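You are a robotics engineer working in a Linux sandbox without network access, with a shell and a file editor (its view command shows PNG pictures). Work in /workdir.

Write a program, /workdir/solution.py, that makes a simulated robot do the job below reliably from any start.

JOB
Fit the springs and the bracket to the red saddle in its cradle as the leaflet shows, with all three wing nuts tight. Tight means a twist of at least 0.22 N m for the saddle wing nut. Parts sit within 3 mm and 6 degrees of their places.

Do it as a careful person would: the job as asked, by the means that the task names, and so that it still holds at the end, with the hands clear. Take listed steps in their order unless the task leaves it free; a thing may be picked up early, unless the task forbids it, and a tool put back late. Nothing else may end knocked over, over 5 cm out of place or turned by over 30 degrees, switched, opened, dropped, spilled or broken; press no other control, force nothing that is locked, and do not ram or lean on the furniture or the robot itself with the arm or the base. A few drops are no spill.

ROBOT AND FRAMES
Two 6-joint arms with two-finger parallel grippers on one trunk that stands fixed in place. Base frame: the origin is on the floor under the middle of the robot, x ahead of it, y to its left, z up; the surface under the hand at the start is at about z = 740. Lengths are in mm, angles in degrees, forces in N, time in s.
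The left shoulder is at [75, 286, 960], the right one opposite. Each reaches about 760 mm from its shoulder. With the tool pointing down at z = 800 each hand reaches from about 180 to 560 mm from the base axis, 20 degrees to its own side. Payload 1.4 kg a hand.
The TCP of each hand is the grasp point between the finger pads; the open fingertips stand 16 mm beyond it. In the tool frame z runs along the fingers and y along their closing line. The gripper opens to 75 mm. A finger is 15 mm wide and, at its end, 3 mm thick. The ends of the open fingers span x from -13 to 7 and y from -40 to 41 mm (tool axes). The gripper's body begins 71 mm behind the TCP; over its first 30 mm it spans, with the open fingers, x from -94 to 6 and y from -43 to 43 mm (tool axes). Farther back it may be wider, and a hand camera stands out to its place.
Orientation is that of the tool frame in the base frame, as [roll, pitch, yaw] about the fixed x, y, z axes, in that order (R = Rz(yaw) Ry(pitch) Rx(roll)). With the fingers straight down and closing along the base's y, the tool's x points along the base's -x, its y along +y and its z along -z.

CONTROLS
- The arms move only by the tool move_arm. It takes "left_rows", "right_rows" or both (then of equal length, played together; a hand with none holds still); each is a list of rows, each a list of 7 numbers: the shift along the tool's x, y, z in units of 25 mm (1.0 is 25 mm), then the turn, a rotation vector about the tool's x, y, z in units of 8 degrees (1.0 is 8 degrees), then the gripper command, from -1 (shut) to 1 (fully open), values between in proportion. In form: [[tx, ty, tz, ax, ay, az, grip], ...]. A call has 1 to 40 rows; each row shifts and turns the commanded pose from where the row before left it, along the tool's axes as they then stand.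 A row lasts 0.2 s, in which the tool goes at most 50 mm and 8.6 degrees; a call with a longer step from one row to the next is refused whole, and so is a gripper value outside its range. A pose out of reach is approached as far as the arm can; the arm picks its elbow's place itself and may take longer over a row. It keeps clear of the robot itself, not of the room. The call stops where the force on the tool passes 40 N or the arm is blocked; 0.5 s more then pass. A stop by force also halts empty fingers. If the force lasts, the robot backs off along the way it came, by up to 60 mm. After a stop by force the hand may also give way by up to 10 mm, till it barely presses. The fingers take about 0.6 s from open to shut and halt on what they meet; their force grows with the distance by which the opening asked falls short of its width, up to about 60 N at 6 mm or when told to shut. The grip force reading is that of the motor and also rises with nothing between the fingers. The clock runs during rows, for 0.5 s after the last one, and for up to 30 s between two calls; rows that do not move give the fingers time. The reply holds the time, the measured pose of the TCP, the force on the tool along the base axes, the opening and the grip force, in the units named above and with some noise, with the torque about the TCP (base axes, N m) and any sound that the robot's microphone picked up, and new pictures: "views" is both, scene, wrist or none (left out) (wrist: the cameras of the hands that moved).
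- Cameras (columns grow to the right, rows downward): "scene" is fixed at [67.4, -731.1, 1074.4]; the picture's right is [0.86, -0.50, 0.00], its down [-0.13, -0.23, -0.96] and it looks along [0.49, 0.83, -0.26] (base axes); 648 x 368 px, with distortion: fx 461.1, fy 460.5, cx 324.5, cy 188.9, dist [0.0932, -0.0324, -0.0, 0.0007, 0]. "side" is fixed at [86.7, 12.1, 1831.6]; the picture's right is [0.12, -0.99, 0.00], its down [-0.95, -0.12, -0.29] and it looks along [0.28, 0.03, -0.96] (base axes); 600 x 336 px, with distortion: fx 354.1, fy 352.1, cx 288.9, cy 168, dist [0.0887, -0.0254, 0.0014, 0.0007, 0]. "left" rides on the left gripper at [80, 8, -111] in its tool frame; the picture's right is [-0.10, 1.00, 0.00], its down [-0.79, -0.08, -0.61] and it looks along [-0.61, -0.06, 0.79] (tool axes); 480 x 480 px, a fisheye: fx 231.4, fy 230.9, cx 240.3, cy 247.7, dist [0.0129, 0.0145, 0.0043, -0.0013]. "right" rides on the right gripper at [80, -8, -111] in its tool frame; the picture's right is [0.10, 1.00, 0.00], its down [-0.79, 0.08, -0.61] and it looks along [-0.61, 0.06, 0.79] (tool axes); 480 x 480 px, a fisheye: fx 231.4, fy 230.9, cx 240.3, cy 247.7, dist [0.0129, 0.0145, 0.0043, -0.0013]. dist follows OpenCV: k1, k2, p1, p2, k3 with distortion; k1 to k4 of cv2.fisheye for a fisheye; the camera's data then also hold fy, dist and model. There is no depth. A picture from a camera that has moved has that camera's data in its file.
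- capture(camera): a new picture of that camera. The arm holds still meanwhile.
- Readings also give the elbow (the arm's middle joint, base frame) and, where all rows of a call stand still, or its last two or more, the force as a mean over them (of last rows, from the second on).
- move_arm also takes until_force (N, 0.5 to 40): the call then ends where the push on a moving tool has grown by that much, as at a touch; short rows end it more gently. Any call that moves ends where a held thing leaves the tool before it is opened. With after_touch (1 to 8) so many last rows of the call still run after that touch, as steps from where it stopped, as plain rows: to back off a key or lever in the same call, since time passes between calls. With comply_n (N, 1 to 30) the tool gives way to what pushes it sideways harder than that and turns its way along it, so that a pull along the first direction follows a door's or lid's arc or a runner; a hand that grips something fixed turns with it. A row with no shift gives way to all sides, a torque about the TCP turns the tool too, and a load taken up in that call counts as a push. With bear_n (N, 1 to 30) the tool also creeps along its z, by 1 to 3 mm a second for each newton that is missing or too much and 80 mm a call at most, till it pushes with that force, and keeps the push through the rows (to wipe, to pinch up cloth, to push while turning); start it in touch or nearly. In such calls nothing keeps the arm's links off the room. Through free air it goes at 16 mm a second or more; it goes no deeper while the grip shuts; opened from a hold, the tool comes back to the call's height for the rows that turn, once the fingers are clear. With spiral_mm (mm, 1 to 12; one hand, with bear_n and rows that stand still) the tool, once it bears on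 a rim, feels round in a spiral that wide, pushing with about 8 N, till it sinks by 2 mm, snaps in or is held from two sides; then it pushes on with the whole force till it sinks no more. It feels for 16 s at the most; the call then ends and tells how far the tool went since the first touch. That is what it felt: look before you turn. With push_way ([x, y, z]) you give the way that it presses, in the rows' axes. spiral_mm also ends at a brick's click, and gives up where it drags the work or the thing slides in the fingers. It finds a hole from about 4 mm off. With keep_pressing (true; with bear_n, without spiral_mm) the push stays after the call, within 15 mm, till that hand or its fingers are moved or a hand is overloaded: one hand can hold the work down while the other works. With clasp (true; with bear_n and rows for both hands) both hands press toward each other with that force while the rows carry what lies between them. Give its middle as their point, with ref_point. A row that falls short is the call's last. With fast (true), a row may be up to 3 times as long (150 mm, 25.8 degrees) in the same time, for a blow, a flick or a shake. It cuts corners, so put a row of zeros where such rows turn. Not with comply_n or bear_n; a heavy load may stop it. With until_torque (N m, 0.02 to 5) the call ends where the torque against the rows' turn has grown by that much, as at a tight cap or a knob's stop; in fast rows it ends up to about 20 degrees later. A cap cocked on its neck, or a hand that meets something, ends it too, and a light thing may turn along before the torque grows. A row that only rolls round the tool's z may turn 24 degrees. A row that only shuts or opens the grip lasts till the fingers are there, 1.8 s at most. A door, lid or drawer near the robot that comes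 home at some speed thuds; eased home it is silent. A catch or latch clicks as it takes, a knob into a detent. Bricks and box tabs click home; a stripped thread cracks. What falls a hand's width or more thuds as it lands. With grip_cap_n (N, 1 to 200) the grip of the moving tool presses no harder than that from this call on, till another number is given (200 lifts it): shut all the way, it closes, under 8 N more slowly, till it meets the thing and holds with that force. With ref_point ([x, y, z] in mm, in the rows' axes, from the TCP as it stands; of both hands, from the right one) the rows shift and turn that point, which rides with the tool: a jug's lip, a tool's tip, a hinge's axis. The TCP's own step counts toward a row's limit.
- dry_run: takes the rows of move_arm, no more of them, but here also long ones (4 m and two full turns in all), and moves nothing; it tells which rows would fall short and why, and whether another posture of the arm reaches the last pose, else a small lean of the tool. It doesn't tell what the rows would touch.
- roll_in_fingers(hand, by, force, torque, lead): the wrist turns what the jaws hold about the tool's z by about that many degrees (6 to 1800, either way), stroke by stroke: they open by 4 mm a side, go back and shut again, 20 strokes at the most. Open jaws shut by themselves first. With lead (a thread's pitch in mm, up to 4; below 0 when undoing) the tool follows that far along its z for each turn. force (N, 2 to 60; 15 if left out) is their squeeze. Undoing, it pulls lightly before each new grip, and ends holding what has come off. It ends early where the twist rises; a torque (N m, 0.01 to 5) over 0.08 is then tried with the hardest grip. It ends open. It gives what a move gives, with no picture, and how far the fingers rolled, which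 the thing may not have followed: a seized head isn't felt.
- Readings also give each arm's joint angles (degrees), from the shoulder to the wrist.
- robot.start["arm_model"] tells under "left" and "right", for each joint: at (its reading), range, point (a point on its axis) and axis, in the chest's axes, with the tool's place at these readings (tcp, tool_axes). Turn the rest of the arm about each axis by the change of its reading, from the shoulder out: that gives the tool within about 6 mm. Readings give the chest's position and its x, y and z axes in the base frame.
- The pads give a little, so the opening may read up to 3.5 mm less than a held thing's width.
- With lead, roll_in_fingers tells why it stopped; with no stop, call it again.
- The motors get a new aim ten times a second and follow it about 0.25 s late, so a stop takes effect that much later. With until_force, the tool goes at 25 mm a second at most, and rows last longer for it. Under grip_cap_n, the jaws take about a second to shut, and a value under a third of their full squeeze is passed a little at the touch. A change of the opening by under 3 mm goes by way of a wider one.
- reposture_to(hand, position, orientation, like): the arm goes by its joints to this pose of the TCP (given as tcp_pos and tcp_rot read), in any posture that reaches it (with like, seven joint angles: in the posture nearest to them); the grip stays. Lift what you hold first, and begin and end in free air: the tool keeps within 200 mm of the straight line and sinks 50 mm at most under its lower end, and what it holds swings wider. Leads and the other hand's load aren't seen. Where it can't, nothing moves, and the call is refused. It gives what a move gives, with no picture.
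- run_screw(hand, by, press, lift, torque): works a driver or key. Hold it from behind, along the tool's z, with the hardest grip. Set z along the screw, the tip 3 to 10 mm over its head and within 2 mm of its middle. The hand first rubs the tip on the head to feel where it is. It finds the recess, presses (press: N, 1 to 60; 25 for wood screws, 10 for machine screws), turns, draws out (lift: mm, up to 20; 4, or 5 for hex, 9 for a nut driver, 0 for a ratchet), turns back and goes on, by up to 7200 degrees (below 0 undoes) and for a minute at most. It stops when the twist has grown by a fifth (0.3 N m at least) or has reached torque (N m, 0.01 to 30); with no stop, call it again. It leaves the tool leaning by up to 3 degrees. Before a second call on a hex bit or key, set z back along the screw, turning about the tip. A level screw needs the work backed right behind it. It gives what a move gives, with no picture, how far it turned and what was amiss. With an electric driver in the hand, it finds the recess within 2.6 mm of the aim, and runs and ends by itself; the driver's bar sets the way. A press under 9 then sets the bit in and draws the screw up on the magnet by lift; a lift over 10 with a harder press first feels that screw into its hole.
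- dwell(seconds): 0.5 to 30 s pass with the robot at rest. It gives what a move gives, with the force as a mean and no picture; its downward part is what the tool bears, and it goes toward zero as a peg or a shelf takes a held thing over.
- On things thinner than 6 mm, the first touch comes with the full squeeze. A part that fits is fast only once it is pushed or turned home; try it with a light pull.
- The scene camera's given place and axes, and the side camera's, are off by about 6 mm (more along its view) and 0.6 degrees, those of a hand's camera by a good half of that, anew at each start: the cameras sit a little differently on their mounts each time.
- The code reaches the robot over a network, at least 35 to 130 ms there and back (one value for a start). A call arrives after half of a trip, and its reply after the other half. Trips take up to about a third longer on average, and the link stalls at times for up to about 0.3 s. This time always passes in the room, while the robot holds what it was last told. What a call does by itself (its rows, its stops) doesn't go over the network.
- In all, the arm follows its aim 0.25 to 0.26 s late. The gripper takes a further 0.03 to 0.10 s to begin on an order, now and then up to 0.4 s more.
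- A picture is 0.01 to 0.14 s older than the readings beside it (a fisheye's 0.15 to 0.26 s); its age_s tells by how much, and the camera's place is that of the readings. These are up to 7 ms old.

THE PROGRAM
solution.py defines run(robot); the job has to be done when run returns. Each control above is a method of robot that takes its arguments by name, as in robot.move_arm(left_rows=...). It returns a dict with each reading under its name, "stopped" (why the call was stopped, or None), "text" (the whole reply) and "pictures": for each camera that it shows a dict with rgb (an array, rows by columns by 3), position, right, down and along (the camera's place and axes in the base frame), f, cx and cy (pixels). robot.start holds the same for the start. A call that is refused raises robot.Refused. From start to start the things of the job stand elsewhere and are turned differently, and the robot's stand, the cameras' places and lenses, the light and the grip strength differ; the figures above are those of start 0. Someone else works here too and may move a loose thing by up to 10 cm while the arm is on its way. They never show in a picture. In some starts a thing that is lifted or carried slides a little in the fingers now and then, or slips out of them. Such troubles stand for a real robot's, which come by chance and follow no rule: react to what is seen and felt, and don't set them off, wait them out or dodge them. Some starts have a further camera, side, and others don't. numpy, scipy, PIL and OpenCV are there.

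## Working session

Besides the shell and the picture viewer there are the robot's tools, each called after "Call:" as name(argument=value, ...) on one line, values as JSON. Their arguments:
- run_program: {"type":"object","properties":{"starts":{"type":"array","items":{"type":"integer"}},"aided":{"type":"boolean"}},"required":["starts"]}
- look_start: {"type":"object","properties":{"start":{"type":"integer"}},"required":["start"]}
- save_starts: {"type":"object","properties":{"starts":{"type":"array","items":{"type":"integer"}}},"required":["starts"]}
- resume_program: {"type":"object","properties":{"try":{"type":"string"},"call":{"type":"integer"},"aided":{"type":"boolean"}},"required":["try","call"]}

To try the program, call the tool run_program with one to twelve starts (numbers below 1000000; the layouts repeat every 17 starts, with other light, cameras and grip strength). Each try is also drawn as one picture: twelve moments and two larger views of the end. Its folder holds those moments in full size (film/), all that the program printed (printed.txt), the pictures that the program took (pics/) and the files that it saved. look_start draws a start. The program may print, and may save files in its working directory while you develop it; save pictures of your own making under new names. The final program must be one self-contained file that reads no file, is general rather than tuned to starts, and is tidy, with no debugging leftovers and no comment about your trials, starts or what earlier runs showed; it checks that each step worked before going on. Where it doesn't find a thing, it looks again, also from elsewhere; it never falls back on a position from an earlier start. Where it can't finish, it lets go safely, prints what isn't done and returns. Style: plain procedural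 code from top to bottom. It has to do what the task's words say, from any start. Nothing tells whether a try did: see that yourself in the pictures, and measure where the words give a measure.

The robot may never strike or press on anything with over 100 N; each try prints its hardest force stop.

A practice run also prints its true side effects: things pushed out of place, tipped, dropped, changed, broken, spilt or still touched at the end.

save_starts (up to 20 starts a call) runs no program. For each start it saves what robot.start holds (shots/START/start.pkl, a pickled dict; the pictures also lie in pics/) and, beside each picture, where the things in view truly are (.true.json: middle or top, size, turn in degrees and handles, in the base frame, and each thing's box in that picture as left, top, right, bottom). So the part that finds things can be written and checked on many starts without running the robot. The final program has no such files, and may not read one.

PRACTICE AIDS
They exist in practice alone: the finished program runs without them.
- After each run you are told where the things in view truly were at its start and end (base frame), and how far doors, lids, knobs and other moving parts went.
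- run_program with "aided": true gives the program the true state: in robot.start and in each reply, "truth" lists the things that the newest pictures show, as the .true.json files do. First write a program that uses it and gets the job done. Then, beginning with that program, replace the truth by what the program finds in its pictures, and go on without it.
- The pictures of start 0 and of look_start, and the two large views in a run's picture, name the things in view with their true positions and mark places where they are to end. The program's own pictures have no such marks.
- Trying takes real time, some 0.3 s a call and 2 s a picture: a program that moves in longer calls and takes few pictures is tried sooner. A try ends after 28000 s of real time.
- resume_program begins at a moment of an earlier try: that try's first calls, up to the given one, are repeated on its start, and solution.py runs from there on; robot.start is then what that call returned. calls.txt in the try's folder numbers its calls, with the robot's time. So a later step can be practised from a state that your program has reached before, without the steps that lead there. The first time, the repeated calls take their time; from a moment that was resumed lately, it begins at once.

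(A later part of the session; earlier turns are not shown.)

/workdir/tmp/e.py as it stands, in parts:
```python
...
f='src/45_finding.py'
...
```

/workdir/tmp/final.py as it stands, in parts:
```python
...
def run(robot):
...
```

```bash
cd /workdir && cat > /tmp/z.py <<'EOF'
import glob,json,cv2,numpy as np
def files(run):
    F=sorted(glob.glob(f'/workdir/runs/{run}/pics/*.png'),key=lambda f:int(f.split('/')[-1].split('_')[0]));return [f for f in F if not f.split('/')[-1].startswith('000')]
def crop(run,k,box=(90,410,80,400)):
    im=cv2.resize(cv2.imread(files(run)[k-1])[box[0]:box[1],box[2]:box[3]],(320,320),interpolation=cv2.INTER_CUBIC);cv2.putText(im,'%s #%d'%(run[-3:],k),(3,14),0,.5,(0,255,255));return im
if __name__=='__main__':
    b=(110,290,150,330)
    I=[crop('022_start299',k,x) for k,x in ((124,b),(125,b),(138,b),(139,b))]+[crop('022_start300',k) for k in (142,143,145,146,201,204,205,206)]+[crop('022_start301',k) for k in (123,124,130,132)]
    cv2.imwrite('/workdir/tmp/a.png',np.vstack([np.hstack(I[i:i+4]) for i in range(0,len(I),4)]))
EOF
rm -f tmp/a.png; python /tmp/z.py
```

```text
(no output)
```

View /workdir/tmp/a.png

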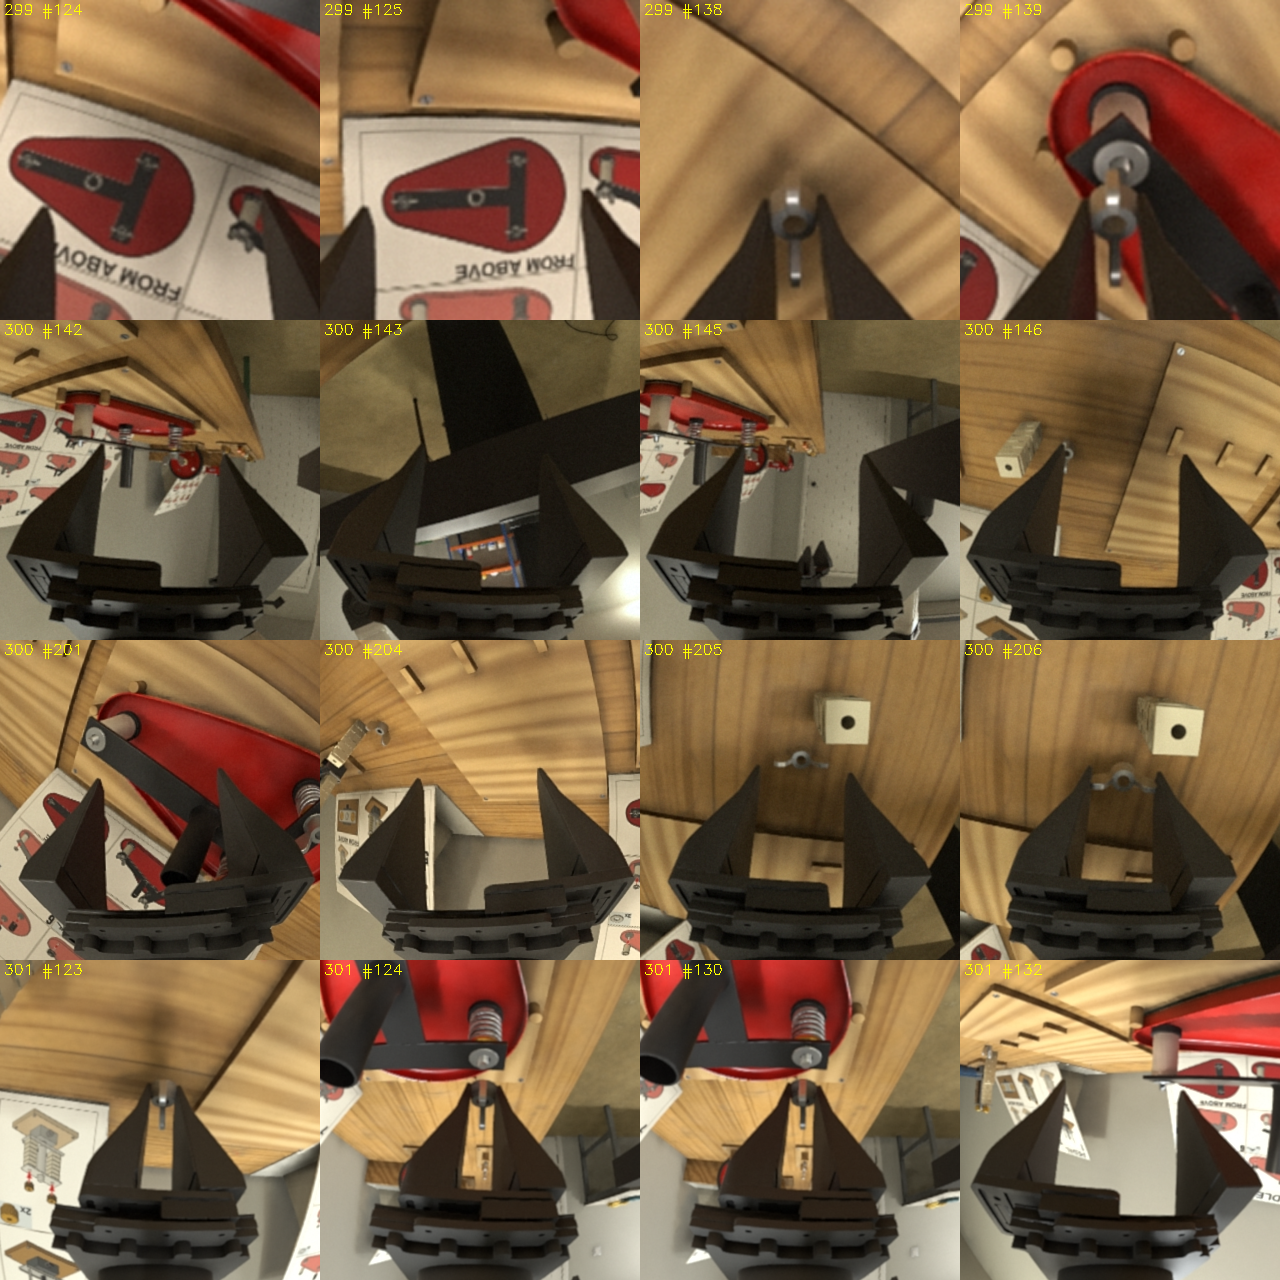

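```bash
cd /workdir && python - <<'EOF'
import glob
for d in sorted(glob.glob('runs/02[12]_*')):
    C=[l.split()[3] for l in open(d+'/calls.txt')];G=[0]
    for c in C:
        if c=='capture': G.append(0)
        elif c=='move_arm': G[-1]+=1
    # G[k] = moves after picture k; list four-picture looks that follow a pick or a fit, and failed picks
    out=[(k,G[k-1],G[k]) for k in range(24,len(G)-5) if G[k]>2 and all(g<=2 for g in G[k+1:k+5])]
    print(d[-3:],[o for o in out if not (o[2] in (7,8) and 6<=o[1]<=11) and o[2]<10 or (o[2]>=10 and all(g<=2 for g in G[o[0]+1:o[0]+5]) and G[o[0]+5]>2 and o[1]<4)])
EOF
cat > /tmp/z2.py <<'EOF'
exec(open('/tmp/z.py').read().split('if __name')[0])
f=(0,480,0,480)
I=[crop('022_start301',95)]+[crop('022_start301',k,f) for k in (96,98)]+[crop('022_start301',100)]+[crop('021_start292',159)]+[crop('021_start292',k,f) for k in (160,163,170)]
cv2.imwrite('/workdir/tmp/a.png',np.vstack([np.hstack(I[i:i+4]) for i in range(0,len(I),4)]))
EOF
rm -f tmp/a.png; python /tmp/z2.py
```

```text
292 [(159, 7, 5)]
293 []
294 []
295 [(59, 2, 7), (105, 7, 5)]
296 []
297 [(42, 1, 9), (138, 1, 12)]
298 []
299 [(86, 15, 7)]
300 []
301 [(37, 1, 11), (42, 1, 12), (95, 8, 6)]
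302 [(88, 16, 7), (135, 12, 7)]
303 [(123, 8, 9)]
```

View /workdir/tmp/a.png

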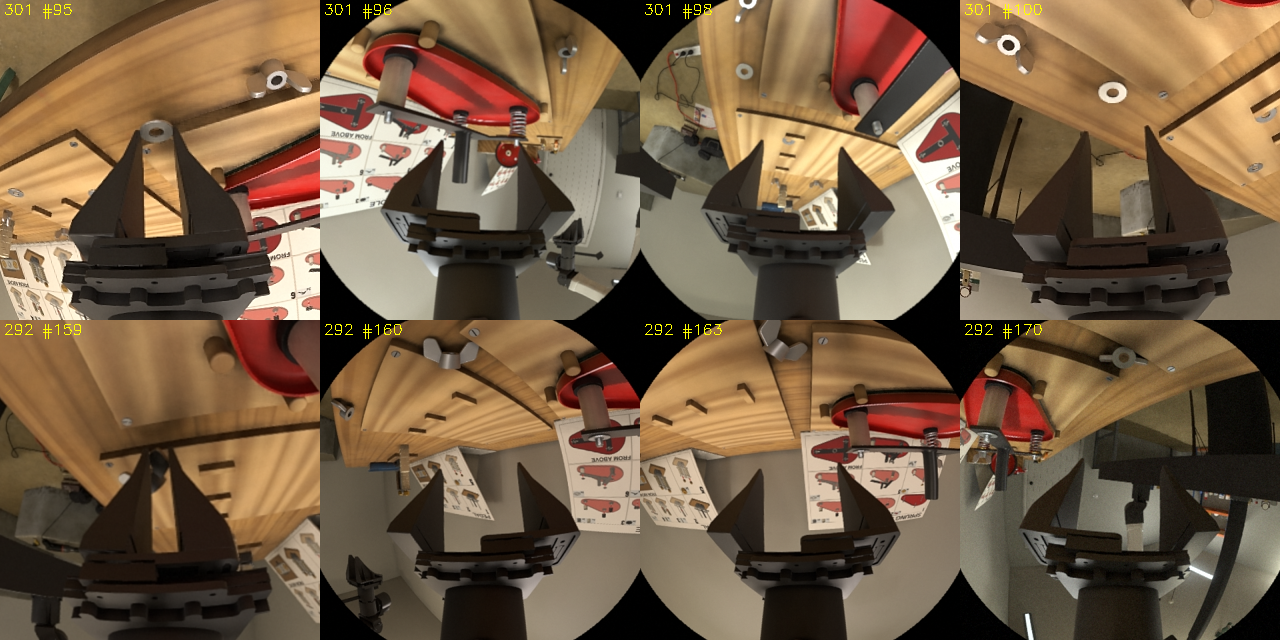

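```bash
cd /workdir && cat > /tmp/z2.py <<'EOF'
exec(open('/tmp/z.py').read().split('if __name')[0])
f=(0,480,0,480)
I=[crop('021_start295',104),crop('021_start295',105),crop('021_start295',107,f),crop('021_start295',110),crop('022_start303',123),crop('022_start303',128),crop('022_start299',86),crop('022_start299',91),crop('022_start302',88),crop('022_start302',93),crop('022_start302',135),crop('022_start302',140)]
cv2.imwrite('/workdir/tmp/a.png',np.vstack([np.hstack(I[i:i+4]) for i in range(0,len(I),4)]))
EOF
rm -f tmp/a.png; python /tmp/z2.py; cmp solution.py runs/022_start303/solution.py && cmp solution.py runs/021_start292/solution.py && echo "same file as tried"; grep -n -i "\bopen(\|pickle\|truth\|#DEV\|\blog('\|trial\|earlier run" solution.py; grep -n "print(" solution.py
```

```text
same file as tried
2357:            print("The red saddle was not found.")
2362:            print("Twists read on the wing nuts:", ", ".join(f"{nut['twist']:.2f}" for nut in nuts), "N m")
2364:        print("Refused:", refusal)
2366:    print("Not done: " + ", ".join(f"{kind} on stud {stud + 1}" for kind, stud in todo) if todo else "Done.")
```

View /workdir/tmp/a.png

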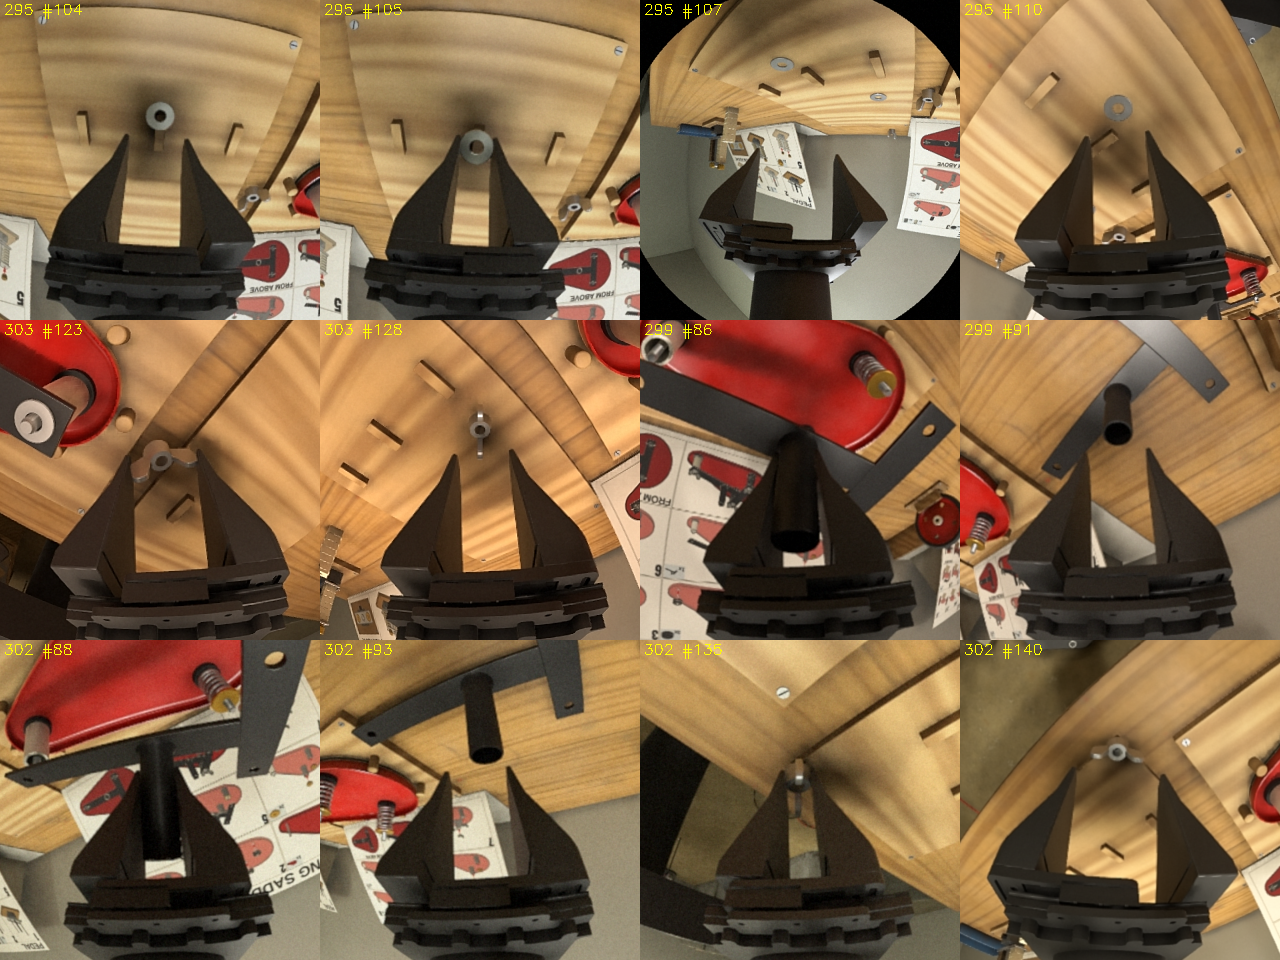

